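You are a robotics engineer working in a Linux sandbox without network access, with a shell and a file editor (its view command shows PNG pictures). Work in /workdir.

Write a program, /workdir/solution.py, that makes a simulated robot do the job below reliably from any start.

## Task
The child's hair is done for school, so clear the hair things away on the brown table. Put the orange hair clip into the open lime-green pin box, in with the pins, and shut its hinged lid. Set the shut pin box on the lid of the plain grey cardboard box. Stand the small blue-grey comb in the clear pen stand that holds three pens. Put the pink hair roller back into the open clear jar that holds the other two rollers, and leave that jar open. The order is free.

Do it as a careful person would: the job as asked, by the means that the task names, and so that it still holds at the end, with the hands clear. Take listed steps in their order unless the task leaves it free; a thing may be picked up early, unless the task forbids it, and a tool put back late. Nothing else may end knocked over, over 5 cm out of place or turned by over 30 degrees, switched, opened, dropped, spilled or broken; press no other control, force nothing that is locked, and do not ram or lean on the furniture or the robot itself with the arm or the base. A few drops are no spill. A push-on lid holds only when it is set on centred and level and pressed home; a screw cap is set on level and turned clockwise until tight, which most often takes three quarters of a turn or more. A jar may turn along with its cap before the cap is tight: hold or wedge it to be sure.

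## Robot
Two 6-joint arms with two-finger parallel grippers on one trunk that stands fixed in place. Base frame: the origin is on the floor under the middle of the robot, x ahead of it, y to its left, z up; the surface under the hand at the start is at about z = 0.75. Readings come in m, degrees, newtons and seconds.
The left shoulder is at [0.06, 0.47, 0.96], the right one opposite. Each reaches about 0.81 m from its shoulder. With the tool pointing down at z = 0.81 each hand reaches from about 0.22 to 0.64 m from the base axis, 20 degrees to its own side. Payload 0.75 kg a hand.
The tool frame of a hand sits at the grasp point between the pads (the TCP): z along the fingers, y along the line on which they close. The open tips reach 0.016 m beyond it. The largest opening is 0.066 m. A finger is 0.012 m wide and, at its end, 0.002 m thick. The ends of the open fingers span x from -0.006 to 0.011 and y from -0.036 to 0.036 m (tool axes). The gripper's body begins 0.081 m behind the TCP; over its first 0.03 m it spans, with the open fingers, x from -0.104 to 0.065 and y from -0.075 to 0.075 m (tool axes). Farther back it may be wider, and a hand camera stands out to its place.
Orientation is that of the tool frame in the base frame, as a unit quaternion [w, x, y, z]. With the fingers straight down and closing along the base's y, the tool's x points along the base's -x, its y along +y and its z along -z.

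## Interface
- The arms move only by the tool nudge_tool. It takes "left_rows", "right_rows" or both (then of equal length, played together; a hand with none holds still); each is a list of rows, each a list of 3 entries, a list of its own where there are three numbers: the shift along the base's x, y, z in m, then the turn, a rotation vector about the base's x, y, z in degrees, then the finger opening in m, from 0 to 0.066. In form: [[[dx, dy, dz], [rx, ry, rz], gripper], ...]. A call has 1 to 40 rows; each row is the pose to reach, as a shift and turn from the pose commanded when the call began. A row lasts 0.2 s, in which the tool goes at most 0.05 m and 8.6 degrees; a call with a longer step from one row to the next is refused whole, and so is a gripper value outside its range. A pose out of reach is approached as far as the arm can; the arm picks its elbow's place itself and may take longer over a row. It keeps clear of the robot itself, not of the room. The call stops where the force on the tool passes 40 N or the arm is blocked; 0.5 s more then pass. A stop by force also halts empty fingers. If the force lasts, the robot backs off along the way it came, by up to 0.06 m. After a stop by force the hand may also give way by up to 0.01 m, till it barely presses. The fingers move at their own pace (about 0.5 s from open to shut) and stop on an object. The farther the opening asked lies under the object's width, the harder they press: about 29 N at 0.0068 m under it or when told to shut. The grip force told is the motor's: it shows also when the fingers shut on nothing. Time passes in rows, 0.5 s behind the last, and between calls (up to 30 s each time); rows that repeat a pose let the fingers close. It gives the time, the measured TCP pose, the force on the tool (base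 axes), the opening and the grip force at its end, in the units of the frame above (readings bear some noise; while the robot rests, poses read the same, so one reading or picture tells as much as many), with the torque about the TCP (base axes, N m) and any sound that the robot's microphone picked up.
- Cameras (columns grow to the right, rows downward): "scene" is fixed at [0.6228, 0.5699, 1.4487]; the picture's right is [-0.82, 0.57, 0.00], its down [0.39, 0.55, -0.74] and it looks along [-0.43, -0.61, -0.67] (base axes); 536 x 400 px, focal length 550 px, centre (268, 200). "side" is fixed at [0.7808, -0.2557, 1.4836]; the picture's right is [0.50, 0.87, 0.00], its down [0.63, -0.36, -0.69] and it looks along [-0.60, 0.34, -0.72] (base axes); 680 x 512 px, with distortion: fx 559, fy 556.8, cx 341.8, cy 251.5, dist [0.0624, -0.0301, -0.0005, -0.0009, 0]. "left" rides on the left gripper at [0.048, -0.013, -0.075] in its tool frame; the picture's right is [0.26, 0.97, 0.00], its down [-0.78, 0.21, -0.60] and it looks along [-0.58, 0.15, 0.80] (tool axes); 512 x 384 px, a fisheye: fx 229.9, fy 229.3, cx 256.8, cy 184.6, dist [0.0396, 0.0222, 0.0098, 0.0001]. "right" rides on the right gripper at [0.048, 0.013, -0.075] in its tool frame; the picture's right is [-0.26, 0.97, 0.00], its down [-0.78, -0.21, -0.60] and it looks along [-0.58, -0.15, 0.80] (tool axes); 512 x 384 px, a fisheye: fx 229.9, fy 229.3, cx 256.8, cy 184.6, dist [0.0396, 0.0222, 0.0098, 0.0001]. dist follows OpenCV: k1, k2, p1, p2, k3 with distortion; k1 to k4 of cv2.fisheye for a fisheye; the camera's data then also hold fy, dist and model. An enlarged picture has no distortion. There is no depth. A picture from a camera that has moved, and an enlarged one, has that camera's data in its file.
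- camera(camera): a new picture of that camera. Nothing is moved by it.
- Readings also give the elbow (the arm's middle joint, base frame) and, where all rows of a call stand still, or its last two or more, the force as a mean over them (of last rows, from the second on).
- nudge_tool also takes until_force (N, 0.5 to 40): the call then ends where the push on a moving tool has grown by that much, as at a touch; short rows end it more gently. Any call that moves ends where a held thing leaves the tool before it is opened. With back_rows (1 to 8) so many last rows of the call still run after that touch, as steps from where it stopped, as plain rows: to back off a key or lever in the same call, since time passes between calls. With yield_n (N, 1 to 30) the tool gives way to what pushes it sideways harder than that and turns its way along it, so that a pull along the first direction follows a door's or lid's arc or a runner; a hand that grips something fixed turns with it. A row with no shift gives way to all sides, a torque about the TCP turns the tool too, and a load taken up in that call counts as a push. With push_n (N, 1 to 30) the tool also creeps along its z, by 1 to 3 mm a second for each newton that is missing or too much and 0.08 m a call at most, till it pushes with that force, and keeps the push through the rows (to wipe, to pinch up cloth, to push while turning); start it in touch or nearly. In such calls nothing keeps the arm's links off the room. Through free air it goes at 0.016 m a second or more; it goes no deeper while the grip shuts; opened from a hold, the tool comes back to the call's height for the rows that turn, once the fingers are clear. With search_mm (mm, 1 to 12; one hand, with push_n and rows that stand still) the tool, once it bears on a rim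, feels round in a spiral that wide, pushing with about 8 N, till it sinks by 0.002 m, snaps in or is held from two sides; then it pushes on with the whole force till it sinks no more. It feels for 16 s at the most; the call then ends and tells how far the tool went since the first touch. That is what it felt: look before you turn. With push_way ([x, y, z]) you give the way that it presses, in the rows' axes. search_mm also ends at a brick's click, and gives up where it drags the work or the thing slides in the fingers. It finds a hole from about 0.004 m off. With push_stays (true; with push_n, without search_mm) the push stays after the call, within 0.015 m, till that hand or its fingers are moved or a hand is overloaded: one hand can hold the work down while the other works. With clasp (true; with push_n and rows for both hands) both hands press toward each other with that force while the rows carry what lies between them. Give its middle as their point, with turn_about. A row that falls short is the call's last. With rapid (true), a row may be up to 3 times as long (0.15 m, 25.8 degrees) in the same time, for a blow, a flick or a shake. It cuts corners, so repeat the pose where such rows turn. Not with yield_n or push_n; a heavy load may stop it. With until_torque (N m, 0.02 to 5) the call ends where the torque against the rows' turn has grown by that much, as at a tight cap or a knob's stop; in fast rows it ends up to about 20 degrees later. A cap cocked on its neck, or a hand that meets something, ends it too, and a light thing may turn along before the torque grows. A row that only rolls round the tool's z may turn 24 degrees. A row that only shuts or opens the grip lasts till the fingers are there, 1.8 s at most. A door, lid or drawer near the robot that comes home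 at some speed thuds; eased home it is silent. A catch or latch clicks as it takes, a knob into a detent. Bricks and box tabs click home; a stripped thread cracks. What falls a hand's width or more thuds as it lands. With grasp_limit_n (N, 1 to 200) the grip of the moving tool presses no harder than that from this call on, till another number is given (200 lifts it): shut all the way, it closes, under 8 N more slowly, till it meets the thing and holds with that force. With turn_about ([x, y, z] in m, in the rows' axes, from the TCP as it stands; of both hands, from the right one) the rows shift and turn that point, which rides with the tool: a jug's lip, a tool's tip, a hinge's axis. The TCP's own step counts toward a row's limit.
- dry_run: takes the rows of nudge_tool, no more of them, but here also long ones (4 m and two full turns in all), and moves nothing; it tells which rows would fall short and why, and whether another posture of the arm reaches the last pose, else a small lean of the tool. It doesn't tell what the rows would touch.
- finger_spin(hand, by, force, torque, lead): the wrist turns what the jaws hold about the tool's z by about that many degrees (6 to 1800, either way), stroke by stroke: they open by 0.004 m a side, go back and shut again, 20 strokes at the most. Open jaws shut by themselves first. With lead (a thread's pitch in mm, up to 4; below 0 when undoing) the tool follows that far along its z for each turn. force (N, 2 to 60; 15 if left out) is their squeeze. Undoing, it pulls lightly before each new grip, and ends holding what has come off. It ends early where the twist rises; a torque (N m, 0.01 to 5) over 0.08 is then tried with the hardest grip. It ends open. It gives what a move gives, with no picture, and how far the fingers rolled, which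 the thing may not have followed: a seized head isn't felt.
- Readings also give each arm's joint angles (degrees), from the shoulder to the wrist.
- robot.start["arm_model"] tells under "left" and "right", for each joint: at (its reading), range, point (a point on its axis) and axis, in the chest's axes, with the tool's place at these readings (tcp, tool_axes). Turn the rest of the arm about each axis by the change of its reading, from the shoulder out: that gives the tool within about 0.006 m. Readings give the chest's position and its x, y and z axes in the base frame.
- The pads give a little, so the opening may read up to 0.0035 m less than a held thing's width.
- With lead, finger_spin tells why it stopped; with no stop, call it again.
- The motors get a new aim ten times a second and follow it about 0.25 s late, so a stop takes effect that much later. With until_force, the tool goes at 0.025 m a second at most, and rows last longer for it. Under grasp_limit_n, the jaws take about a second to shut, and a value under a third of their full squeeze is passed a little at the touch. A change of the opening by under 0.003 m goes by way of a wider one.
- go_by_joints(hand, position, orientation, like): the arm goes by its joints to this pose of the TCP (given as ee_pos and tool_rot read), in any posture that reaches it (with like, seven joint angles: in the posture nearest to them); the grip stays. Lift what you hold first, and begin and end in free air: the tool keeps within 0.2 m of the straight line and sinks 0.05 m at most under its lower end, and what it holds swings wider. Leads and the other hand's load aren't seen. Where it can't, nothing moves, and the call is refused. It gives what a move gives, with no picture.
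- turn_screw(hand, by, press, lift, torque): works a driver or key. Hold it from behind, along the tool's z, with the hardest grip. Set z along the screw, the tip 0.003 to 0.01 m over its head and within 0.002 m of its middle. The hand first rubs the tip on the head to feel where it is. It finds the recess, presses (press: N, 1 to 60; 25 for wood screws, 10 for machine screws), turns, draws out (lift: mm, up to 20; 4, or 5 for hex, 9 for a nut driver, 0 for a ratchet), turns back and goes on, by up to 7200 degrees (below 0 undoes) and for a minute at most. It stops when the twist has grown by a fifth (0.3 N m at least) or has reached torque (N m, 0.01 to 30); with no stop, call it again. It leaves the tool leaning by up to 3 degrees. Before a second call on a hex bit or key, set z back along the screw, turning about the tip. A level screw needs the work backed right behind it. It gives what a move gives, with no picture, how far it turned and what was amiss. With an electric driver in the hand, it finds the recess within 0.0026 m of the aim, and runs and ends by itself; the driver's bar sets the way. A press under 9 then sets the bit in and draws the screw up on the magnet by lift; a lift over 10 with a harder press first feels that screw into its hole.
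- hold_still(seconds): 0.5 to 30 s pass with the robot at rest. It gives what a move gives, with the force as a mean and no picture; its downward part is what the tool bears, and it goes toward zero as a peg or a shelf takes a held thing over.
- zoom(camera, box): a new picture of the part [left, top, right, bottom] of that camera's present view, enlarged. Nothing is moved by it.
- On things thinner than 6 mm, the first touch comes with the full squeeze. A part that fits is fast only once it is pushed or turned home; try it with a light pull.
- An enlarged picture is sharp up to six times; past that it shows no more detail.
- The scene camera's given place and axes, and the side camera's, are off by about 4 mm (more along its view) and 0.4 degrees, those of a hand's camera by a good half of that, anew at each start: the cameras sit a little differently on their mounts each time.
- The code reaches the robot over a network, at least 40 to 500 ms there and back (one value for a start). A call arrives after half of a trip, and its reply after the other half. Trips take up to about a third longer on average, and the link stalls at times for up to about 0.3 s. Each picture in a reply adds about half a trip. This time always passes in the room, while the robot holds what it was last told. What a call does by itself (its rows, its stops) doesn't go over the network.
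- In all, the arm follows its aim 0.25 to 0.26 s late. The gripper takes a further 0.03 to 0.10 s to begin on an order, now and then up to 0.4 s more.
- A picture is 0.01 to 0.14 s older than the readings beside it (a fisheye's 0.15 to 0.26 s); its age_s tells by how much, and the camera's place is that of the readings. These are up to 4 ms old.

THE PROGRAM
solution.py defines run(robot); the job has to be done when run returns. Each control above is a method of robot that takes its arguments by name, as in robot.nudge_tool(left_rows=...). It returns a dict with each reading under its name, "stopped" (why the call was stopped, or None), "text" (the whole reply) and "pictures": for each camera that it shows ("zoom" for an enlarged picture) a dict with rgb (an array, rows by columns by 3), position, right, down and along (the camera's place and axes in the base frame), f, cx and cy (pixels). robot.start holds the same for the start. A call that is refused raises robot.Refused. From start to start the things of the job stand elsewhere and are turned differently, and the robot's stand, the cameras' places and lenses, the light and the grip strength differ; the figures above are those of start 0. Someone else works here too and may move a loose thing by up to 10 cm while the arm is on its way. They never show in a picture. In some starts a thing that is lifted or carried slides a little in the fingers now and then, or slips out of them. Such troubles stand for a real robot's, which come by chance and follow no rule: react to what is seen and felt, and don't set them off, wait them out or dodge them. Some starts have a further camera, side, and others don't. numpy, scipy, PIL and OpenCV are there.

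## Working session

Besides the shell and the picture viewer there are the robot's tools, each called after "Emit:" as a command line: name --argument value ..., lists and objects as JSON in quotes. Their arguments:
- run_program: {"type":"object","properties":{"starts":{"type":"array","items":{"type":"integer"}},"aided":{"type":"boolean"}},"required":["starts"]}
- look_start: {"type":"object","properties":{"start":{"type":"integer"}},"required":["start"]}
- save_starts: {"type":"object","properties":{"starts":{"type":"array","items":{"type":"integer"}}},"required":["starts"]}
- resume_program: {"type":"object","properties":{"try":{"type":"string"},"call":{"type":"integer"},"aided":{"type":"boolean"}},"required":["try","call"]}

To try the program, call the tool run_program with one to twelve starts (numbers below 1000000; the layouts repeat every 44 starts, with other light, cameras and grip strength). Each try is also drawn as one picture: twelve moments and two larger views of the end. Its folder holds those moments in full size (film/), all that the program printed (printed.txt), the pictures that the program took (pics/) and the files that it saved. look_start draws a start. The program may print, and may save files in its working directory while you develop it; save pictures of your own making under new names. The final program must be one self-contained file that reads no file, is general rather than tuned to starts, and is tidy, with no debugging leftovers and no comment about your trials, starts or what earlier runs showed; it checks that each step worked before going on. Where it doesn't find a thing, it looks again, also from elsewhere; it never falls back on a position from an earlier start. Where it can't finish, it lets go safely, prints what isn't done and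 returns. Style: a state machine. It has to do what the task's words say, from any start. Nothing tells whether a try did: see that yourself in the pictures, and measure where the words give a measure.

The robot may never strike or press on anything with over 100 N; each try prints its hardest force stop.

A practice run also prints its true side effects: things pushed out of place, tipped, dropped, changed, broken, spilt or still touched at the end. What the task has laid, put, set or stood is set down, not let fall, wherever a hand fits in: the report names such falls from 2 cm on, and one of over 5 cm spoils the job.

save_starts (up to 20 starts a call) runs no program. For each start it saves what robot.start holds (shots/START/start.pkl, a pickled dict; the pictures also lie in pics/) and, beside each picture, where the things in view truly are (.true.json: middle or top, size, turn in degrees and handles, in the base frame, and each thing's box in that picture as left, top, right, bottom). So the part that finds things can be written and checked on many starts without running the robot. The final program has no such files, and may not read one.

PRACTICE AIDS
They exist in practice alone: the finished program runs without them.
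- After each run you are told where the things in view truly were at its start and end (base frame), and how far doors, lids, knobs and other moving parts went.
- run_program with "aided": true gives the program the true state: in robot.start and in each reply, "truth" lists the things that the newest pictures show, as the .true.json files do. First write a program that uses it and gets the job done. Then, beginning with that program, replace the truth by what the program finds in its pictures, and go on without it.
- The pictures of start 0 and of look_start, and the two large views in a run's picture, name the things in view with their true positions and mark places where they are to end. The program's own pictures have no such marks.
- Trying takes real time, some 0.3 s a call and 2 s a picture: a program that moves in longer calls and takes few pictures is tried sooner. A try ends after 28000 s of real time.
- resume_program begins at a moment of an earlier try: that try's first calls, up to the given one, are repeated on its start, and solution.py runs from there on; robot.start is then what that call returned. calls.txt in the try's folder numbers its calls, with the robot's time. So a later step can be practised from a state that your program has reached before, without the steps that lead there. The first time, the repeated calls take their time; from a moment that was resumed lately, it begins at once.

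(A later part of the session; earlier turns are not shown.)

Emit:
run_program --starts '[230,231,232,233,234,235,236,237,238,239,240,241]' --aided true

```text
start 230: the program ran to its end; ended at 446 s after 238 calls; force stops 0; side effects: none; picture: runs/069_start230/film.png
truly, at the start (base frame, m): orange hair clip middle [0.285, -0.158, 0.751], turned -63.0 degrees; pin box middle [0.434, 0.065, 0.76], turned 85.0 degrees; pin box lid middle [0.394, 0.068, 0.799], turned to 101.1 degrees (shut 0.0, open 115.0); gift box lid middle [0.59, 0.09, 0.811], turned -90.0 degrees; fine comb middle [0.301, 0.25, 0.751], turned -90.0 degrees; pen stand middle [0.47, 0.28, 0.788], turned -90.0 degrees; hair roller middle [0.337, -0.01, 0.78], turned -42.0 degrees; roller jar middle [0.45, 0.15, 0.794], turned -90.0 degrees; orange hair clip jaw middle [0.286, -0.16, 0.758], turned to -0.0 degrees (shut 0.0, open 26.0); hair pin middle [0.42, 0.066, 0.755], turned 90.0 degrees; hair pin middle [0.434, 0.065, 0.755], turned 85.0 degrees; hair pin middle [0.448, 0.063, 0.755], turned 80.0 degrees; hair roller middle [0.465, 0.15, 0.784], turned -145.0 degrees; hair roller middle [0.442, 0.164, 0.784], turned -145.0 degrees; pen middle [0.463, 0.253, 0.811], turned -91.0 degrees; pen middle [0.463, 0.286, 0.812], turned -87.0 degrees
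truly, at the end (base frame, m): orange hair clip middle [0.589, 0.085, 0.819], turned -73.0 degrees; pin box middle [0.592, 0.088, 0.823], turned 106.0 degrees; pin box lid middle [0.593, 0.089, 0.837], turned to -0.0 degrees (shut 0.0, open 115.0); gift box lid middle [0.59, 0.09, 0.811], turned -90.0 degrees; fine comb middle [0.455, 0.274, 0.801], turned 93.0 degrees; pen stand middle [0.47, 0.28, 0.788], turned -90.0 degrees; hair roller middle [0.444, 0.138, 0.784], turned -42.0 degrees; roller jar middle [0.45, 0.15, 0.794], turned -90.0 degrees; pen middle [0.464, 0.285, 0.813], turned -84.0 degrees; pen middle [0.48, 0.292, 0.808], turned -89.0 degrees; pen middle [0.463, 0.253, 0.811], turned -88.0 degrees; folded notice middle [0.573, 0.494, 0.765], its own corners [[0.49, 0.458, 0.75], [0.51, 0.442, 0.807], [0.611, 0.566, 0.807], [0.591, 0.583, 0.75]], 53% lying open; hair roller middle [0.442, 0.163, 0.784], turned -144.0 degrees; hair piece middle [0.56, -0.275, 0.753], its own corners [[0.541, -0.135, 0.753], [0.521, -0.375, 0.753], [0.593, -0.415, 0.753], [0.579, -0.135, 0.753]], 100% lying open; charging plug middle [0.574, 0.295, 0.753], turned 141.0 degrees; hair roller middle [0.466, 0.149, 0.784], turned -145.0 degrees
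truly, parts that move: pin box lid turns from 0 (shut) to 115 (open) degrees: 101.1 at the start, 0 to 101.1 on the way, -0 at the end; orange hair clip jaw turns from 0 (shut) to 26 (open) degrees: -0 at the start, -0 to -0 on the way, -0 at the end; section clip jaw turns from 0 (shut) to 26 (open) degrees: -0 at the start, -0 to -0 on the way, -0 at the end

start 231: the program ran to its end; ended at 647 s after 323 calls; force stops 0; side effects: none; picture: runs/069_start231/film.png
truly, at the start (base frame, m): orange hair clip middle [0.503, -0.156, 0.751], turned -166.0 degrees; pin box middle [0.544, -0.055, 0.76], turned -164.0 degrees; pin box lid middle [0.555, -0.093, 0.799], turned to 101.1 degrees (shut 0.0, open 115.0); gift box lid middle [0.601, 0.092, 0.811], turned -45.0 degrees; fine comb middle [0.284, 0.001, 0.751], turned -45.0 degrees; pen stand middle [0.382, 0.141, 0.788], turned -45.0 degrees; hair roller middle [0.446, -0.103, 0.78], turned -178.0 degrees; roller jar middle [0.46, 0.035, 0.794], turned -45.0 degrees; pen middle [0.373, 0.141, 0.812], turned -42.0 degrees; pen middle [0.381, 0.157, 0.808], turned -44.0 degrees; pen middle [0.396, 0.118, 0.811], turned -46.0 degrees; hair roller middle [0.445, 0.04, 0.784], turned -100.0 degrees; hair roller middle [0.471, 0.046, 0.784], turned -100.0 degrees; charging plug middle [0.445, 0.225, 0.753], turned -174.0 degrees; folded notice middle [0.304, 0.366, 0.765], its own corners [[0.27, 0.282, 0.75], [0.295, 0.284, 0.807], [0.279, 0.443, 0.807], [0.253, 0.441, 0.75]], 53% lying open; phone middle [0.419, 0.352, 0.754], turned -174.0 degrees
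truly, at the end (base frame, m): orange hair clip middle [0.603, 0.095, 0.82], turned 120.0 degrees; pin box middle [0.602, 0.091, 0.823], turned 150.0 degrees; pin box lid middle [0.602, 0.091, 0.837], turned to -0.0 degrees (shut 0.0, open 115.0); gift box lid middle [0.601, 0.092, 0.811], turned -45.0 degrees; fine comb middle [0.375, 0.126, 0.802], turned 134.0 degrees; pen stand middle [0.382, 0.141, 0.788], turned -45.0 degrees; hair roller middle [0.461, 0.022, 0.784], turned -177.0 degrees; roller jar middle [0.46, 0.035, 0.794], turned -45.0 degrees; folded notice middle [0.304, 0.366, 0.765], its own corners [[0.27, 0.282, 0.75], [0.295, 0.284, 0.807], [0.279, 0.443, 0.807], [0.253, 0.441, 0.75]], 53% lying open; phone middle [0.419, 0.352, 0.754], turned -174.0 degrees; pen middle [0.381, 0.157, 0.808], turned -44.0 degrees; charging plug middle [0.445, 0.225, 0.753], turned -174.0 degrees; pen middle [0.373, 0.141, 0.813], turned -40.0 degrees; pen middle [0.396, 0.118, 0.812], turned -46.0 degrees; right wardrobe door middle [-0.001, 0.811, 1.019], turned to 0.0 degrees (shut 0.0, open 88.0)
truly, parts that move: pin box lid turns from 0 (shut) to 115 (open) degrees: 101.1 at the start, 0 to 101.1 on the way, -0 at the end; orange hair clip jaw turns from 0 (shut) to 26 (open) degrees: -0 at the start, -0 to -0 on the way, -0 at the end; right wardrobe door turns from 0 (shut) to 88 (open) degrees: 0 at the start, 0 to 0 on the way, 0 at the end; card wallet flap turns from 0 (shut) to 170 (open) degrees: -0 at the start, -0 to -0 on the way, -0 at the end; radio tuning knob turns from 0 (shut) to 270 (open) degrees: 0 at the start, 0 to 0 on the way, 0 at the end; trinket box lid turns from 0 (shut) to 105 (open) degrees: -0 at the start, -0 to -0 on the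 way, -0 at the end

start 232: the program ran to its end; ended at 391 s after 200 calls; force stops 0; side effects: none; picture: runs/069_start232/film.png
truly, at the start (base frame, m): orange hair clip middle [0.375, -0.285, 0.751], turned -152.0 degrees; pin box middle [0.432, -0.003, 0.76], turned 86.0 degrees; pin box lid middle [0.392, 0.0, 0.799], turned to 101.1 degrees (shut 0.0, open 115.0); gift box lid middle [0.54, 0.04, 0.811], turned -90.0 degrees; fine comb middle [0.251, 0.2, 0.751], turned -90.0 degrees; pen stand middle [0.42, 0.23, 0.788], turned -90.0 degrees; hair roller middle [0.292, 0.074, 0.78], turned -41.0 degrees; roller jar middle [0.4, 0.1, 0.794], turned -90.0 degrees; pen middle [0.413, 0.236, 0.812], turned -87.0 degrees; pen middle [0.413, 0.203, 0.811], turned -91.0 degrees; pen middle [0.43, 0.242, 0.808], turned -89.0 degrees; hair roller middle [0.392, 0.113, 0.784], turned -145.0 degrees; hair roller middle [0.416, 0.1, 0.784], turned -145.0 degrees; hair pin middle [0.418, -0.002, 0.755], turned 91.0 degrees; hair pin middle [0.432, -0.003, 0.755], turned 86.0 degrees; hair pin middle [0.446, -0.004, 0.755], turned 81.0 degrees
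truly, at the end (base frame, m): orange hair clip middle [0.54, 0.043, 0.82], turned 103.0 degrees; pin box middle [0.541, 0.043, 0.823], turned 74.0 degrees; pin box lid middle [0.542, 0.042, 0.837], turned to -0.0 degrees (shut 0.0, open 115.0); gift box lid middle [0.54, 0.04, 0.811], turned -90.0 degrees; fine comb middle [0.405, 0.225, 0.801], turned -89.0 degrees; pen stand middle [0.42, 0.23, 0.788], turned -90.0 degrees; hair roller middle [0.395, 0.088, 0.784], turned -26.0 degrees; roller jar middle [0.401, 0.099, 0.794], turned -90.0 degrees; pen middle [0.414, 0.236, 0.813], turned -86.0 degrees; pen middle [0.43, 0.242, 0.808], turned -89.0 degrees; folded notice middle [0.524, 0.443, 0.765], its own corners [[0.44, 0.408, 0.75], [0.46, 0.392, 0.807], [0.561, 0.516, 0.807], [0.541, 0.533, 0.75]], 53% lying open; pen middle [0.413, 0.203, 0.811], turned -91.0 degrees; hair piece middle [0.51, -0.325, 0.753], its own corners [[0.491, -0.185, 0.753], [0.471, -0.425, 0.753], [0.543, -0.465, 0.753], [0.529, -0.185, 0.753]], 100% lying open; hairbrush middle [0.598, -0.358, 0.77], turned -90.0 degrees; charging plug middle [0.524, 0.245, 0.753], turned 141.0 degrees; phone middle [0.596, 0.352, 0.754], turned 141.0 degrees
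truly, parts that move: pin box lid turns from 0 (shut) to 115 (open) degrees: 101.1 at the start, 0 to 101.1 on the way, -0 at the end; orange hair clip jaw turns from 0 (shut) to 26 (open) degrees: -0 at the start, -0 to -0 on the way, -0 at the end; section clip jaw turns from 0 (shut) to 26 (open) degrees: -0 at the start, -0 to -0 on the way, -0 at the end

start 233: the program ran to its end; ended at 538 s after 233 calls; force stops 0; side effects: none; picture: runs/069_start233/film.png
truly, at the start (base frame, m): orange hair clip middle [0.472, -0.111, 0.751], turned -41.0 degrees; pin box middle [0.577, -0.02, 0.76], turned -11.0 degrees; pin box lid middle [0.585, 0.019, 0.799], turned to 101.1 degrees (shut 0.0, open 115.0); gift box lid middle [0.601, 0.163, 0.811], turned -45.0 degrees; fine comb middle [0.284, 0.072, 0.751], turned -45.0 degrees; pen stand middle [0.382, 0.212, 0.788], turned -45.0 degrees; hair roller middle [0.399, -0.086, 0.78], turned -3.0 degrees; roller jar middle [0.46, 0.106, 0.794], turned -45.0 degrees; pen middle [0.373, 0.212, 0.812], turned -42.0 degrees; orange hair clip jaw middle [0.474, -0.113, 0.758], turned to -0.0 degrees (shut 0.0, open 26.0); pen middle [0.396, 0.188, 0.811], turned -46.0 degrees; pen middle [0.381, 0.228, 0.808], turned -44.0 degrees; hair roller middle [0.445, 0.11, 0.784], turned -99.0 degrees; hair roller middle [0.471, 0.117, 0.784], turned -99.0 degrees; hair pin middle [0.574, -0.034, 0.755], turned -16.0 degrees; hair pin middle [0.577, -0.021, 0.755], turned -11.0 degrees
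truly, at the end (base frame, m): orange hair clip middle [0.614, 0.153, 0.82], turned 11.0 degrees; pin box middle [0.607, 0.165, 0.823], turned -58.0 degrees; pin box lid middle [0.606, 0.164, 0.837], turned to -0.0 degrees (shut 0.0, open 115.0); gift box lid middle [0.601, 0.163, 0.811], turned -45.0 degrees; fine comb middle [0.374, 0.198, 0.801], turned -44.0 degrees; pen stand middle [0.382, 0.212, 0.788], turned -45.0 degrees; hair roller middle [0.463, 0.095, 0.784], turned -4.0 degrees; roller jar middle [0.46, 0.106, 0.794], turned -45.0 degrees; folded notice middle [0.304, 0.436, 0.765], its own corners [[0.27, 0.352, 0.75], [0.295, 0.355, 0.807], [0.279, 0.514, 0.807], [0.253, 0.512, 0.75]], 53% lying open; phone middle [0.419, 0.423, 0.754], turned -174.0 degrees; pen middle [0.381, 0.228, 0.808], turned -44.0 degrees; pen middle [0.373, 0.212, 0.813], turned -41.0 degrees; charging plug middle [0.444, 0.296, 0.753], turned -174.0 degrees; pen middle [0.396, 0.188, 0.811], turned -46.0 degrees; radio tuning knob middle [0.662, 0.443, 0.777], turned to 0.0 degrees (shut 0.0, open 270.0)
truly, parts that move: pin box lid turns from 0 (shut) to 115 (open) degrees: 101.1 at the start, -0 to 101.8 on the way, -0 at the end; orange hair clip jaw turns from 0 (shut) to 26 (open) degrees: -0 at the start, -0 to -0 on the way, -0 at the end; radio tuning knob turns from 0 (shut) to 270 (open) degrees: 0 at the start, 0 to 0 on the way, 0 at the end

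start 234: the program ran to its end; ended at 369 s after 189 calls; force stops 0; side effects: none; picture: runs/069_start234/film.png
truly, at the start (base frame, m): orange hair clip middle [0.377, -0.177, 0.751], turned -176.0 degrees; pin box middle [0.378, -0.046, 0.76], turned 43.0 degrees; pin box lid middle [0.351, -0.017, 0.799], turned to 101.1 degrees (shut 0.0, open 115.0); gift box lid middle [0.54, 0.04, 0.811], turned -90.0 degrees; fine comb middle [0.251, 0.2, 0.751], turned -90.0 degrees; pen stand middle [0.42, 0.23, 0.788], turned -90.0 degrees; hair roller middle [0.249, 0.016, 0.78], turned -180.0 degrees; roller jar middle [0.4, 0.1, 0.794], turned -90.0 degrees; orange hair clip jaw middle [0.374, -0.177, 0.758], turned to -0.0 degrees (shut 0.0, open 26.0); hair pin middle [0.388, -0.057, 0.755], turned 38.0 degrees; hair pin middle [0.378, -0.046, 0.755], turned 43.0 degrees; hair pin middle [0.369, -0.036, 0.755], turned 48.0 degrees; pen middle [0.413, 0.203, 0.811], turned -91.0 degrees; pen middle [0.413, 0.236, 0.812], turned -87.0 degrees; pen middle [0.43, 0.242, 0.808], turned -89.0 degrees; hair roller middle [0.392, 0.114, 0.784], turned -145.0 degrees
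truly, at the end (base frame, m): orange hair clip middle [0.542, 0.041, 0.82], turned 150.0 degrees; pin box middle [0.543, 0.042, 0.823], turned 15.0 degrees; pin box lid middle [0.543, 0.042, 0.837], turned to -0.0 degrees (shut 0.0, open 115.0); gift box lid middle [0.54, 0.04, 0.811], turned -90.0 degrees; fine comb middle [0.405, 0.225, 0.801], turned -89.0 degrees; pen stand middle [0.42, 0.23, 0.788], turned -90.0 degrees; hair roller middle [0.39, 0.09, 0.784], turned 179.0 degrees; roller jar middle [0.398, 0.1, 0.794], turned -91.0 degrees; pen middle [0.414, 0.236, 0.813], turned -85.0 degrees; pen middle [0.43, 0.242, 0.808], turned -89.0 degrees; folded notice middle [0.523, 0.444, 0.765], its own corners [[0.44, 0.408, 0.75], [0.46, 0.392, 0.807], [0.561, 0.516, 0.807], [0.541, 0.533, 0.75]], 53% lying open; pen middle [0.413, 0.203, 0.811], turned -91.0 degrees; hair piece middle [0.51, -0.325, 0.753], its own corners [[0.491, -0.185, 0.753], [0.471, -0.425, 0.753], [0.543, -0.465, 0.753], [0.529, -0.185, 0.753]], 100% lying open; hairbrush middle [0.598, -0.358, 0.77], turned -90.0 degrees; charging plug middle [0.524, 0.245, 0.753], turned 141.0 degrees; phone middle [0.596, 0.353, 0.754], turned 141.0 degrees
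truly, parts that move: pin box lid turns from 0 (shut) to 115 (open) degrees: 101.1 at the start, -0 to 101.1 on the way, -0 at the end; orange hair clip jaw turns from 0 (shut) to 26 (open) degrees: -0 at the start, -0 to -0 on the way, -0 at the end; section clip jaw turns from 0 (shut) to 26 (open) degrees: -0 at the start, -0 to -0 on the way, -0 at the end

start 235: the program ran to its end; ended at 382 s after 193 calls; force stops 0; side effects: none; picture: runs/069_start235/film.png
truly, at the start (base frame, m): orange hair clip middle [0.451, -0.162, 0.751], turned -97.0 degrees; pin box middle [0.415, -0.081, 0.76], turned 25.0 degrees; pin box lid middle [0.399, -0.045, 0.799], turned to 101.1 degrees (shut 0.0, open 115.0); gift box lid middle [0.54, 0.04, 0.811], turned -90.0 degrees; fine comb middle [0.251, 0.2, 0.751], turned -90.0 degrees; pen stand middle [0.42, 0.23, 0.788], turned -90.0 degrees; hair roller middle [0.312, -0.008, 0.78], turned -148.0 degrees; roller jar middle [0.4, 0.1, 0.794], turned -90.0 degrees; pen middle [0.413, 0.203, 0.811], turned -91.0 degrees; pen middle [0.413, 0.236, 0.812], turned -87.0 degrees; hair roller middle [0.392, 0.114, 0.784], turned -145.0 degrees; pen middle [0.43, 0.242, 0.808], turned -89.0 degrees; hair roller middle [0.415, 0.1, 0.784], turned -145.0 degrees; hair pin middle [0.421, -0.095, 0.755], turned 20.0 degrees; hair pin middle [0.415, -0.082, 0.755], turned 25.0 degrees; hair pin middle [0.41, -0.069, 0.755], turned 30.0 degrees
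truly, at the end (base frame, m): orange hair clip middle [0.539, 0.037, 0.82], turned -31.0 degrees; pin box middle [0.542, 0.041, 0.823], turned 15.0 degrees; pin box lid middle [0.542, 0.04, 0.837], turned to -0.0 degrees (shut 0.0, open 115.0); gift box lid middle [0.54, 0.04, 0.811], turned -90.0 degrees; fine comb middle [0.403, 0.226, 0.801], turned -90.0 degrees; pen stand middle [0.418, 0.23, 0.788], turned -91.0 degrees; hair roller middle [0.392, 0.089, 0.784], turned -167.0 degrees; roller jar middle [0.4, 0.1, 0.794], turned -90.0 degrees; pen middle [0.412, 0.236, 0.813], turned -87.0 degrees; pen middle [0.429, 0.241, 0.808], turned -91.0 degrees; folded notice middle [0.523, 0.444, 0.765], its own corners [[0.44, 0.408, 0.75], [0.46, 0.392, 0.807], [0.561, 0.516, 0.807], [0.541, 0.533, 0.75]], 53% lying open; pen middle [0.411, 0.203, 0.811], turned -92.0 degrees; hair piece middle [0.51, -0.325, 0.753], its own corners [[0.491, -0.185, 0.753], [0.471, -0.425, 0.753], [0.543, -0.465, 0.753], [0.529, -0.185, 0.753]], 100% lying open; hairbrush middle [0.598, -0.358, 0.77], turned -90.0 degrees; charging plug middle [0.524, 0.245, 0.753], turned 141.0 degrees; phone middle [0.596, 0.353, 0.754], turned 141.0 degrees
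truly, parts that move: pin box lid turns from 0 (shut) to 115 (open) degrees: 101.1 at the start, -0 to 101.1 on the way, -0 at the end; orange hair clip jaw turns from 0 (shut) to 26 (open) degrees: -0 at the start, -0 to -0 on the way, -0 at the end; section clip jaw turns from 0 (shut) to 26 (open) degrees: -0 at the start, -0 to -0 on the way, -0 at the end

start 236: the program ran to its end; ended at 513 s after 243 calls; force stops 0; side effects: none; picture: runs/069_start236/film.png
truly, at the start (base frame, m): orange hair clip middle [0.43, -0.106, 0.751], turned 165.0 degrees; pin box middle [0.308, -0.132, 0.76], turned 108.0 degrees; pin box lid middle [0.271, -0.145, 0.799], turned to 101.1 degrees (shut 0.0, open 115.0); gift box lid middle [0.54, 0.04, 0.811], turned -90.0 degrees; fine comb middle [0.251, 0.2, 0.751], turned -90.0 degrees; pen stand middle [0.42, 0.23, 0.788], turned -90.0 degrees; hair roller middle [0.226, -0.026, 0.78], turned -167.0 degrees; roller jar middle [0.4, 0.1, 0.794], turned -90.0 degrees; hair pin middle [0.322, -0.128, 0.755], turned 103.0 degrees; hair pin middle [0.309, -0.132, 0.755], turned 108.0 degrees; hair pin middle [0.296, -0.136, 0.755], turned 113.0 degrees; orange hair clip jaw middle [0.427, -0.105, 0.758], turned to -0.0 degrees (shut 0.0, open 26.0); hair roller middle [0.392, 0.114, 0.784], turned -145.0 degrees; pen middle [0.413, 0.203, 0.811], turned -91.0 degrees; hair roller middle [0.415, 0.1, 0.784], turned -145.0 degrees; pen middle [0.413, 0.236, 0.812], turned -87.0 degrees
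truly, at the end (base frame, m): orange hair clip middle [0.523, 0.048, 0.82], turned 74.0 degrees; pin box middle [0.541, 0.041, 0.823], turned 75.0 degrees; pin box lid middle [0.541, 0.041, 0.837], turned to -0.0 degrees (shut 0.0, open 115.0); gift box lid middle [0.54, 0.04, 0.811], turned -90.0 degrees; fine comb middle [0.405, 0.226, 0.802], turned -89.0 degrees; pen stand middle [0.42, 0.23, 0.788], turned -90.0 degrees; hair roller middle [0.393, 0.089, 0.784], turned -135.0 degrees; roller jar middle [0.398, 0.101, 0.794], turned -88.0 degrees; pen middle [0.414, 0.236, 0.813], turned -86.0 degrees; pen middle [0.43, 0.242, 0.808], turned -89.0 degrees; folded notice middle [0.523, 0.444, 0.765], its own corners [[0.44, 0.408, 0.75], [0.46, 0.392, 0.807], [0.561, 0.516, 0.807], [0.541, 0.533, 0.75]], 53% lying open; pen middle [0.413, 0.203, 0.812], turned -89.0 degrees; hair piece middle [0.51, -0.325, 0.753], its own corners [[0.491, -0.185, 0.753], [0.471, -0.425, 0.753], [0.543, -0.465, 0.753], [0.529, -0.185, 0.753]], 100% lying open; hairbrush middle [0.598, -0.358, 0.77], turned -90.0 degrees; charging plug middle [0.524, 0.245, 0.753], turned 141.0 degrees; phone middle [0.596, 0.353, 0.754], turned 141.0 degrees
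truly, parts that move: pin box lid turns from 0 (shut) to 115 (open) degrees: 101.1 at the start, -0 to 101.1 on the way, -0 at the end; orange hair clip jaw turns from 0 (shut) to 26 (open) degrees: -0 at the start, -0 to -0 on the way, -0 at the end; section clip jaw turns from 0 (shut) to 26 (open) degrees: -0 at the start, -0 to -0 on the way, -0 at the end

start 237: the program ran to its end; ended at 458 s after 234 calls; force stops 0; side effects: none; picture: runs/069_start237/film.png
truly, at the start (base frame, m): orange hair clip middle [0.442, -0.1, 0.751], turned -122.0 degrees; pin box middle [0.558, 0.03, 0.76], turned -61.0 degrees; pin box lid middle [0.592, 0.049, 0.799], turned to 101.1 degrees (shut 0.0, open 115.0); gift box lid middle [0.566, 0.198, 0.811], turned -45.0 degrees; fine comb middle [0.248, 0.107, 0.751], turned -45.0 degrees; pen stand middle [0.346, 0.247, 0.788], turned -45.0 degrees; hair roller middle [0.489, -0.051, 0.78], turned -106.0 degrees; roller jar middle [0.424, 0.141, 0.794], turned -45.0 degrees; orange hair clip jaw middle [0.441, -0.102, 0.758], turned to -0.0 degrees (shut 0.0, open 26.0); pen middle [0.337, 0.247, 0.812], turned -42.0 degrees; hair roller middle [0.409, 0.146, 0.784], turned -100.0 degrees; pen middle [0.36, 0.224, 0.811], turned -46.0 degrees; pen middle [0.345, 0.263, 0.808], turned -44.0 degrees; hair roller middle [0.435, 0.152, 0.784], turned -100.0 degrees; hair pin middle [0.545, 0.023, 0.755], turned -66.0 degrees; charging plug middle [0.409, 0.331, 0.753], turned -174.0 degrees
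truly, at the end (base frame, m): orange hair clip middle [0.567, 0.197, 0.82], turned -1.0 degrees; pin box middle [0.569, 0.197, 0.823], turned -46.0 degrees; pin box lid middle [0.569, 0.196, 0.837], turned to -0.0 degrees (shut 0.0, open 115.0); gift box lid middle [0.566, 0.198, 0.811], turned -45.0 degrees; fine comb middle [0.339, 0.233, 0.801], turned -44.0 degrees; pen stand middle [0.346, 0.247, 0.788], turned -45.0 degrees; hair roller middle [0.427, 0.127, 0.784], turned -121.0 degrees; roller jar middle [0.424, 0.142, 0.794], turned -45.0 degrees; folded notice middle [0.269, 0.472, 0.765], its own corners [[0.234, 0.388, 0.75], [0.26, 0.39, 0.807], [0.244, 0.549, 0.807], [0.218, 0.547, 0.75]], 53% lying open; phone middle [0.384, 0.458, 0.754], turned -174.0 degrees; pen middle [0.345, 0.263, 0.808], turned -44.0 degrees; pen middle [0.338, 0.247, 0.813], turned -41.0 degrees; charging plug middle [0.409, 0.331, 0.753], turned -174.0 degrees; pen middle [0.361, 0.224, 0.811], turned -44.0 degrees; hair roller middle [0.409, 0.146, 0.784], turned -99.0 degrees; hair roller middle [0.435, 0.152, 0.784], turned -99.0 degrees
truly, parts that move: pin box lid turns from 0 (shut) to 115 (open) degrees: 101.1 at the start, -0 to 101.1 on the way, -0 at the end; orange hair clip jaw turns from 0 (shut) to 26 (open) degrees: -0 at the start, -0 to -0 on the way, -0 at the end; radio tuning knob turns from 0 (shut) to 270 (open) degrees: 0 at the start, 0 to 0 on the way, 0 at the end

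start 238: the program ran to its end; ended at 540 s after 274 calls; force stops 0; side effects: none; picture: runs/069_start238/film.png
truly, at the start (base frame, m): orange hair clip middle [0.663, -0.113, 0.751], turned 2.0 degrees; pin box middle [0.541, -0.047, 0.76], turned -142.0 degrees; pin box lid middle [0.566, -0.079, 0.799], turned to 101.1 degrees (shut 0.0, open 115.0); gift box lid middle [0.601, 0.092, 0.811], turned -45.0 degrees; fine comb middle [0.284, 0.001, 0.751], turned -45.0 degrees; pen stand middle [0.382, 0.141, 0.788], turned -45.0 degrees; hair roller middle [0.55, -0.146, 0.78], turned 56.0 degrees; roller jar middle [0.46, 0.035, 0.794], turned -45.0 degrees; pen middle [0.373, 0.141, 0.812], turned -42.0 degrees; pen middle [0.396, 0.118, 0.811], turned -46.0 degrees; pen middle [0.381, 0.157, 0.808], turned -44.0 degrees; hair roller middle [0.445, 0.04, 0.784], turned -100.0 degrees; hair roller middle [0.471, 0.046, 0.784], turned -100.0 degrees; charging plug middle [0.445, 0.225, 0.753], turned -174.0 degrees; folded notice middle [0.304, 0.366, 0.765], its own corners [[0.27, 0.282, 0.75], [0.295, 0.284, 0.807], [0.279, 0.443, 0.807], [0.253, 0.441, 0.75]], 53% lying open; hair pin middle [0.533, -0.036, 0.755], turned -147.0 degrees
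truly, at the end (base frame, m): orange hair clip middle [0.605, 0.089, 0.82], turned -56.0 degrees; pin box middle [0.603, 0.089, 0.823], turned -180.0 degrees; pin box lid middle [0.603, 0.089, 0.837], turned to -0.0 degrees (shut 0.0, open 115.0); gift box lid middle [0.602, 0.092, 0.811], turned -45.0 degrees; fine comb middle [0.376, 0.125, 0.801], turned -46.0 degrees; pen stand middle [0.382, 0.141, 0.788], turned -45.0 degrees; hair roller middle [0.465, 0.024, 0.784], turned 86.0 degrees; roller jar middle [0.461, 0.037, 0.794], turned -45.0 degrees; folded notice middle [0.304, 0.366, 0.765], its own corners [[0.27, 0.282, 0.75], [0.295, 0.284, 0.807], [0.279, 0.443, 0.807], [0.253, 0.441, 0.75]], 53% lying open; phone middle [0.419, 0.352, 0.754], turned -174.0 degrees; pen middle [0.381, 0.157, 0.808], turned -45.0 degrees; charging plug middle [0.445, 0.225, 0.753], turned -174.0 degrees; pen middle [0.373, 0.141, 0.813], turned -41.0 degrees; pen middle [0.396, 0.118, 0.812], turned -51.0 degrees; right wardrobe door middle [-0.001, 0.811, 1.019], turned to 0.0 degrees (shut 0.0, open 88.0)
truly, parts that move: pin box lid turns from 0 (shut) to 115 (open) degrees: 101.1 at the start, -0 to 102.5 on the way, -0 at the end; right wardrobe door turns from 0 (shut) to 88 (open) degrees: 0 at the start, 0 to 0 on the way, 0 at the end; orange hair clip jaw turns from 0 (shut) to 26 (open) degrees: -0 at the start, -0 to -0 on the way, -0 at the end; card wallet flap turns from 0 (shut) to 170 (open) degrees: -0 at the start, -0 to -0 on the way, -0 at the end

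start 239: the program ran to its end; ended at 607 s after 282 calls; force stops 0; side effects: none; picture: runs/069_start239/film.png
truly, at the start (base frame, m): orange hair clip middle [0.595, -0.201, 0.751], turned -27.0 degrees; pin box middle [0.646, -0.164, 0.76], turned -18.0 degrees; pin box lid middle [0.657, -0.126, 0.799], turned to 101.1 degrees (shut 0.0, open 115.0); gift box lid middle [0.601, 0.092, 0.811], turned -45.0 degrees; fine comb middle [0.284, 0.001, 0.751], turned -45.0 degrees; pen stand middle [0.382, 0.141, 0.788], turned -45.0 degrees; hair roller middle [0.477, -0.148, 0.78], turned 171.0 degrees; roller jar middle [0.46, 0.035, 0.794], turned -45.0 degrees; pen middle [0.373, 0.141, 0.812], turned -42.0 degrees; pen middle [0.396, 0.118, 0.811], turned -46.0 degrees; pen middle [0.381, 0.157, 0.808], turned -44.0 degrees; hair roller middle [0.445, 0.04, 0.784], turned -100.0 degrees; hair roller middle [0.471, 0.046, 0.784], turned -100.0 degrees; orange hair clip jaw middle [0.598, -0.202, 0.758], turned to -0.0 degrees (shut 0.0, open 26.0); charging plug middle [0.445, 0.225, 0.753], turned -174.0 degrees; hair pin middle [0.641, -0.178, 0.755], turned -23.0 degrees
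truly, at the end (base frame, m): orange hair clip middle [0.594, 0.074, 0.82], turned -45.0 degrees; pin box middle [0.605, 0.09, 0.823], turned -45.0 degrees; pin box lid middle [0.605, 0.089, 0.837], turned to -0.0 degrees (shut 0.0, open 115.0); gift box lid middle [0.601, 0.092, 0.811], turned -45.0 degrees; fine comb middle [0.375, 0.127, 0.801], turned -43.0 degrees; pen stand middle [0.382, 0.141, 0.788], turned -45.0 degrees; hair roller middle [0.463, 0.023, 0.784], turned 171.0 degrees; roller jar middle [0.461, 0.036, 0.794], turned -45.0 degrees; folded notice middle [0.304, 0.366, 0.765], its own corners [[0.27, 0.282, 0.75], [0.295, 0.284, 0.807], [0.279, 0.443, 0.807], [0.253, 0.441, 0.75]], 53% lying open; phone middle [0.419, 0.352, 0.754], turned -174.0 degrees; pen middle [0.381, 0.157, 0.808], turned -44.0 degrees; charging plug middle [0.445, 0.225, 0.753], turned -174.0 degrees; pen middle [0.373, 0.141, 0.813], turned -42.0 degrees; pen middle [0.396, 0.118, 0.811], turned -46.0 degrees; right wardrobe door middle [-0.001, 0.811, 1.019], turned to 0.0 degrees (shut 0.0, open 88.0)
truly, parts that move: pin box lid turns from 0 (shut) to 115 (open) degrees: 101.1 at the start, 0 to 101.3 on the way, -0 at the end; orange hair clip jaw turns from 0 (shut) to 26 (open) degrees: -0 at the start, -0 to -0 on the way, -0 at the end; right wardrobe door turns from 0 (shut) to 88 (open) degrees: 0 at the start, 0 to 0 on the way, 0 at the end; card wallet flap turns from 0 (shut) to 170 (open) degrees: -0 at the start, -0 to -0 on the way, -0 at the end

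start 240: the program ran to its end; ended at 601 s after 281 calls; force stops 0; side effects: none; picture: runs/069_start240/film.png
truly, at the start (base frame, m): orange hair clip middle [0.659, -0.223, 0.751], turned -172.0 degrees; pin box middle [0.537, -0.033, 0.76], turned 121.0 degrees; pin box lid middle [0.503, -0.053, 0.799], turned to 101.1 degrees (shut 0.0, open 115.0); gift box lid middle [0.601, 0.092, 0.811], turned -45.0 degrees; fine comb middle [0.284, 0.001, 0.751], turned -45.0 degrees; pen stand middle [0.382, 0.141, 0.788], turned -45.0 degrees; hair roller middle [0.457, -0.088, 0.78], turned 52.0 degrees; roller jar middle [0.46, 0.035, 0.794], turned -45.0 degrees; pen middle [0.373, 0.141, 0.812], turned -42.0 degrees; pen middle [0.396, 0.118, 0.811], turned -46.0 degrees; pen middle [0.381, 0.157, 0.808], turned -44.0 degrees; hair roller middle [0.445, 0.04, 0.784], turned -100.0 degrees; hair roller middle [0.471, 0.046, 0.784], turned -100.0 degrees; charging plug middle [0.445, 0.225, 0.753], turned -174.0 degrees; hair pin middle [0.525, -0.039, 0.755], turned 126.0 degrees; folded notice middle [0.304, 0.366, 0.765], its own corners [[0.27, 0.282, 0.75], [0.295, 0.284, 0.807], [0.279, 0.443, 0.807], [0.253, 0.441, 0.75]], 53% lying open
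truly, at the end (base frame, m): orange hair clip middle [0.605, 0.089, 0.82], turned 160.0 degrees; pin box middle [0.606, 0.089, 0.823], turned 165.0 degrees; pin box lid middle [0.606, 0.089, 0.837], turned to -0.0 degrees (shut 0.0, open 115.0); gift box lid middle [0.602, 0.092, 0.811], turned -45.0 degrees; fine comb middle [0.377, 0.124, 0.802], turned -44.0 degrees; pen stand middle [0.382, 0.141, 0.788], turned -45.0 degrees; hair roller middle [0.462, 0.021, 0.784], turned 52.0 degrees; roller jar middle [0.461, 0.035, 0.794], turned -45.0 degrees; folded notice middle [0.304, 0.366, 0.765], its own corners [[0.27, 0.282, 0.75], [0.295, 0.284, 0.807], [0.279, 0.443, 0.807], [0.253, 0.441, 0.75]], 53% lying open; phone middle [0.419, 0.352, 0.754], turned -174.0 degrees; pen middle [0.381, 0.157, 0.808], turned -44.0 degrees; charging plug middle [0.445, 0.225, 0.753], turned -174.0 degrees; pen middle [0.373, 0.141, 0.813], turned -40.0 degrees; pen middle [0.396, 0.118, 0.812], turned -46.0 degrees; right wardrobe door middle [-0.001, 0.811, 1.019], turned to 0.0 degrees (shut 0.0, open 88.0)
truly, parts that move: pin box lid turns from 0 (shut) to 115 (open) degrees: 101.1 at the start, 0 to 104.8 on the way, -0 at the end; right wardrobe door turns from 0 (shut) to 88 (open) degrees: 0 at the start, 0 to 0 on the way, 0 at the end; orange hair clip jaw turns from 0 (shut) to 26 (open) degrees: -0 at the start, -0 to -0 on the way, -0 at the end; card wallet flap turns from 0 (shut) to 170 (open) degrees: -0 at the start, -0 to -0 on the way, -0 at the end

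start 241: the program ran to its end; ended at 446 s after 237 calls; force stops 0; side effects: none; picture: runs/069_start241/film.png
truly, at the start (base frame, m): orange hair clip middle [0.397, -0.188, 0.751], turned 66.0 degrees; pin box middle [0.332, -0.167, 0.76], turned 105.0 degrees; pin box lid middle [0.294, -0.178, 0.799], turned to 101.1 degrees (shut 0.0, open 115.0); gift box lid middle [0.54, -0.06, 0.811], turned -90.0 degrees; fine comb middle [0.251, 0.1, 0.751], turned -90.0 degrees; pen stand middle [0.42, 0.13, 0.788], turned -90.0 degrees; hair roller middle [0.232, -0.18, 0.78], turned -22.0 degrees; roller jar middle [0.4, 0.0, 0.794], turned -90.0 degrees; pen middle [0.413, 0.103, 0.811], turned -91.0 degrees; pen middle [0.413, 0.136, 0.812], turned -87.0 degrees; hair roller middle [0.392, 0.014, 0.784], turned -145.0 degrees; pen middle [0.43, 0.142, 0.808], turned -89.0 degrees; hair roller middle [0.415, 0.0, 0.784], turned -145.0 degrees; gift box middle [0.54, -0.06, 0.779], turned -90.0 degrees; charging plug middle [0.524, 0.145, 0.753], turned 141.0 degrees; hair pin middle [0.347, -0.164, 0.755], turned 100.0 degrees
truly, at the end (base frame, m): orange hair clip middle [0.544, -0.06, 0.82], turned 44.0 degrees; pin box middle [0.542, -0.059, 0.823], turned 89.0 degrees; pin box lid middle [0.543, -0.059, 0.837], turned to -0.0 degrees (shut 0.0, open 115.0); gift box lid middle [0.54, -0.06, 0.811], turned -90.0 degrees; fine comb middle [0.405, 0.126, 0.801], turned -87.0 degrees; pen stand middle [0.42, 0.13, 0.788], turned -90.0 degrees; hair roller middle [0.394, -0.015, 0.784], turned -37.0 degrees; roller jar middle [0.4, -0.001, 0.794], turned -90.0 degrees; hair piece middle [0.51, -0.425, 0.753], its own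 corners [[0.491, -0.285, 0.753], [0.471, -0.525, 0.753], [0.543, -0.565, 0.753], [0.529, -0.285, 0.753]], 100% lying open; folded notice middle [0.523, 0.344, 0.765], its own corners [[0.44, 0.308, 0.75], [0.46, 0.292, 0.807], [0.561, 0.416, 0.807], [0.541, 0.433, 0.75]], 53% lying open; hairbrush middle [0.598, -0.458, 0.77], turned -90.0 degrees; pen middle [0.414, 0.136, 0.813], turned -84.0 degrees; pen middle [0.43, 0.142, 0.808], turned -89.0 degrees; hair band crimp middle [0.575, -0.319, 0.753], turned -90.0 degrees; hair band middle [0.575, -0.302, 0.752]; pen middle [0.413, 0.103, 0.811], turned -91.0 degrees
truly, parts that move: pin box lid turns from 0 (shut) to 115 (open) degrees: 101.1 at the start, 0 to 102.7 on the way, -0 at the end; orange hair clip jaw turns from 0 (shut) to 26 (open) degrees: -0 at the start, -0 to -0 on the way, -0 at the end
```

```bash
cd /workdir/dev; python3 rep.py 69
```

```text
##### 069_start230
  roller>jar l5.3 | comb>stand l3.7 | clip>pin r4.4 | pin box>lid l0.4
      follow pin box #155 [ 5.8 -1.8] 0.3° q0.45 lid 0.2
  pin box> r8.5 | pin box>grey l4.6
      lowered #228 err [ 2.8 -1.2 0.9] 1.0°
      real 473 s, cpu 53 s, calls 239 looks 
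##### 069_start231
  roller> r8.4 | roller>jar l5.3 | comb>stand l2.8
      >> #102-103 fine comb [ 70. -33. 0.] yaw -45.0 -48.0 tilt 90
      >> #103-104 fine comb [ 8. -4. 0.] yaw -48.0 -48.0 tilt 90
      follow comb #104 [ 58.9 -28.2] -3.1° q0.46
  comb> r6.9
      follow comb #110 [19.8 -9.2] -0.0° q0.57
  comb> r7.0 | comb>stand r3.5 | clip>pin r4.5 | pin box>lid r0.5
      follow pin box #242 [0.1 4. ] -0.6° q0.46 lid -0.8
  pin box> r12.5
      lowered #268 err [ 2.5 2.9 -0.8] 1.1°
  pin box>grey l5.7
      SLID no low route
      real 622 s, cpu 77 s, calls 324 looks 79
##### 069_start232
  roller>jar l5.6 | comb>stand l3.2 | clip>pin r4.0
      hold #119 SLID 11.6 q 0.28 0.50 0.49 [ 2. 0.2 -3.9] 3.2°
  pin box>lid r0.5
      follow pin box #153 [ 6.8 -0.2] -1.0° q0.48 lid -0.2
  pin box>grey r4.8
      real 447 s, cpu 56 s, calls 201 looks 70F 78F 80F 150 160F 173F 178
##### 069_start233
  roller>jar l5.4 | comb>stand l3.0 | pin box> r13.1
      lowered #124 err [ 3.5 3.5 -0.2] 1.1°
  clip>pin r4.6 | pin box>lid l4.4
      follow pin box #188 [ 0.6 -4.2] 2.6° q0.44 lid -2.4
  pin box>grey l7.5
      hold #210 SLID 59.4 q 0.27 0.39 0.38 [-0.9 0.2 0.4] -4.2°
      real 565 s, cpu 69 s, calls 234 looks 77
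##### 069_start234
  roller>jar l6.3 | comb>stand l3.6 | clip>pin r2.5 | pin box>lid r0.5 | pin box>grey r6.7
      lowered #179 err [3.1 2.8 0.8] 1.5°
      real 409 s, cpu 49 s, calls 190 looks 67F 74F 76
##### 069_start235
  roller>jar l5.6 | comb>stand l3.4
      hold #81 SLID 28.1 q 0.37 0.49 0.32 [-0.6 0. 3.8] 1.5°
  clip>pin r2.8
      hold #121 SLID 11.3 q 0.46 0.60 0.65 [ 1.4 0.5 -3.8] 12.4°
  pin box>lid r0.4
      follow pin box #155 [ 1.2 -7.2] -0.3° q0.54 lid 0.6
  pin box>grey r5.2
      real 435 s, cpu 50 s, calls 194 looks 76F
##### 069_start236
  roller>jar l5.3
      SLID jam #53-57 rose 4.1 short 0.1
  comb>stand l3.5 | clip>pin r3.0
      >> #107-108 orange hair clip [ 58. -40. 0.] yaw 165.0 159.0 tilt 0
      follow clip #109 [ 58.4 -39.7] -4.9° q0.49
  clip>pin r3.3 | pin box>lid r1.6 | pin box>grey r4.9
      >> #175-176 pin box [-2. -1. 5.] yaw 109.0 109.0 tilt 11
      >> #176-177 orange hair clip [-16. -2. -5.] yaw 64.0 99.0 tilt 0
      >> #177-178 orange hair clip [3. 5. 0.] yaw 99.0 97.0 tilt 1
      >> #178-179 orange hair clip [-11. -9. 0.] yaw 97.0 110.0 tilt 0
      >> #178-179 pin box [-7. -6. 0.] yaw 109.0 112.0 tilt 0
      Trouble: something is in the hand's way
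      follow pin box #198 [-7.1 -1.5] 0.1° q0.38 lid 0.0
      pin box (306,-130) 110° q0.38 | grey box (539,42) 0° q0.53 | jar (398,102) 0° q0.45 | stand (420,231) 0° q0.40
  pin box>grey r4.9
      real 526 s, cpu 66 s, calls 244 looks 80
##### 069_start237
  roller>jar l7.1 | comb>stand l3.2
      >> #74-75 fine comb [ 4. -5. 0.] yaw -45.0 -44.0 tilt 90
  clip> r7.6
      SLID jam #127-131 rose 3.2 short 0.5
  clip>pin l4.0
      hold #163 SLID 11.4 q 0.44 0.59 0.58 [0.2 0.6 0. ] 0.7°
  pin box>lid l10.1
      follow pin box #196 [-3. -5.4] 3.7° q0.43 lid -1.3
  pin box>grey l5.4
      hold #215 SLID 59.2 q 0.30 0.42 0.42 [0.7 0.9 0.2] 3.5°
      real 498 s, cpu 58 s, calls 235 looks 11F 68 77 79
##### 069_start238
  roller> r8.6 | roller>jar l5.2 | comb>stand l2.8 | clip>pin r13.8
      lowered #154 err [2.8 2.9 1.7] 1.1°
      SLID no low route
  pin box>lid r1.0 | pin box> r10.2 | pin box>grey l5.1
      lowered #264 err [ 2.9 -2.4 1.3] 1.7°
      real 555 s, cpu 65 s, calls 275 looks 
##### 069_start239
  roller> r8.5
      SLID jam #51-55 rose 4.8 short 0.3
  roller>jar l5.2 | comb>stand l3.0 | pin box> r8.6 | clip>pin r2.9
      >> #178-179 orange hair clip [ 3. -7. 0.] yaw -27.0 -26.0 tilt 0
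      >> #179-180 orange hair clip [ 26. -65. 0.] yaw -26.0 -19.0 tilt 0
      follow clip #181 [ 28.4 -71.6] 7.1° q0.50
  clip>pin r2.8
      hold #203 SLID 11.7 q 0.48 0.59 0.67 [ 1.7 -0.2 -4. ] 1.3°
  pin box>lid l2.2 | pin box>grey l5.0
      real 600 s, cpu 75 s, calls 283 looks 116
##### 069_start240
  roller> r8.7 | roller>jar l5.4
      SLID jam #91-98 rose 14.1 short 0.3
  comb>stand l2.8 | pin box> r11.5
      lowered #172 err [ 3. 2.3 -0.8] 1.1°
  clip>pin r3.4 | pin box>lid r0.8
      follow pin box #237 [2.2 3.7] 1.2° q0.51 lid -0.2
  pin box>grey l4.8
      lowered #271 err [ 3.3 -1.4 0.4] 0.9°
      real 598 s, cpu 72 s, calls 282 looks 11F 246 252 254
##### 069_start241
  roller> r8.6 | roller>jar l5.3 | comb>stand l3.4 | clip>pin r3.1
      hold #159 SLID 11.6 q 0.33 0.45 0.49 [ 2.2 0.8 -4.3] 8.0°
  pin box>lid r0.7
      >> #183-184 orange hair clip [17. 5. 0.] yaw 60.0 60.0 tilt 0
      >> #183-184 pin box [18. 5. 0.] yaw 105.0 105.0 tilt 0
      follow pin box #194 [17.6 4.5] 0.4° q0.55 lid 0.2
  pin box>grey r4.5
      real 508 s, cpu 61 s, calls 238 looks 
```

```bash
cd /workdir; ls; ls runs | tail -15; wc -l src/*.py; cat dev/build.py
```

```text
clean_051.py
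clean_064.py
dev
keep
pics
runs
shots
solution.py
src
src_035
src_041
src_043
src_046pre
src_050
src_051
src_062
start0
v
067_start222
068_start192
068_start222
069_start230
069_start231
069_start232
069_start233
069_start234
069_start235
069_start236
069_start237
069_start238
069_start239
069_start240
069_start241
   136 src/10_base.py
   267 src/20_view.py
   330 src/30_arm.py
   152 src/40_things.py
   176 src/50_sight.py
   384 src/60_plan.py
   217 src/70_scene.py
   549 src/80_job.py
  2211 total
import glob,sys
# usage: build.py [extra dev files...]   -> /workdir/solution.py ; with no extras gives the clean program
parts=[open(f).read() for f in sorted(glob.glob('/workdir/src/[0-9]*.py'))]
core=''.join(parts).rstrip()+'\n'
open('/workdir/dev/core.py','w').write(core)
extra=''.join('\n\n'+open('/workdir/dev/'+f).read() for f in sys.argv[1:])
open('/workdir/solution.py','w').write(core+extra)
```

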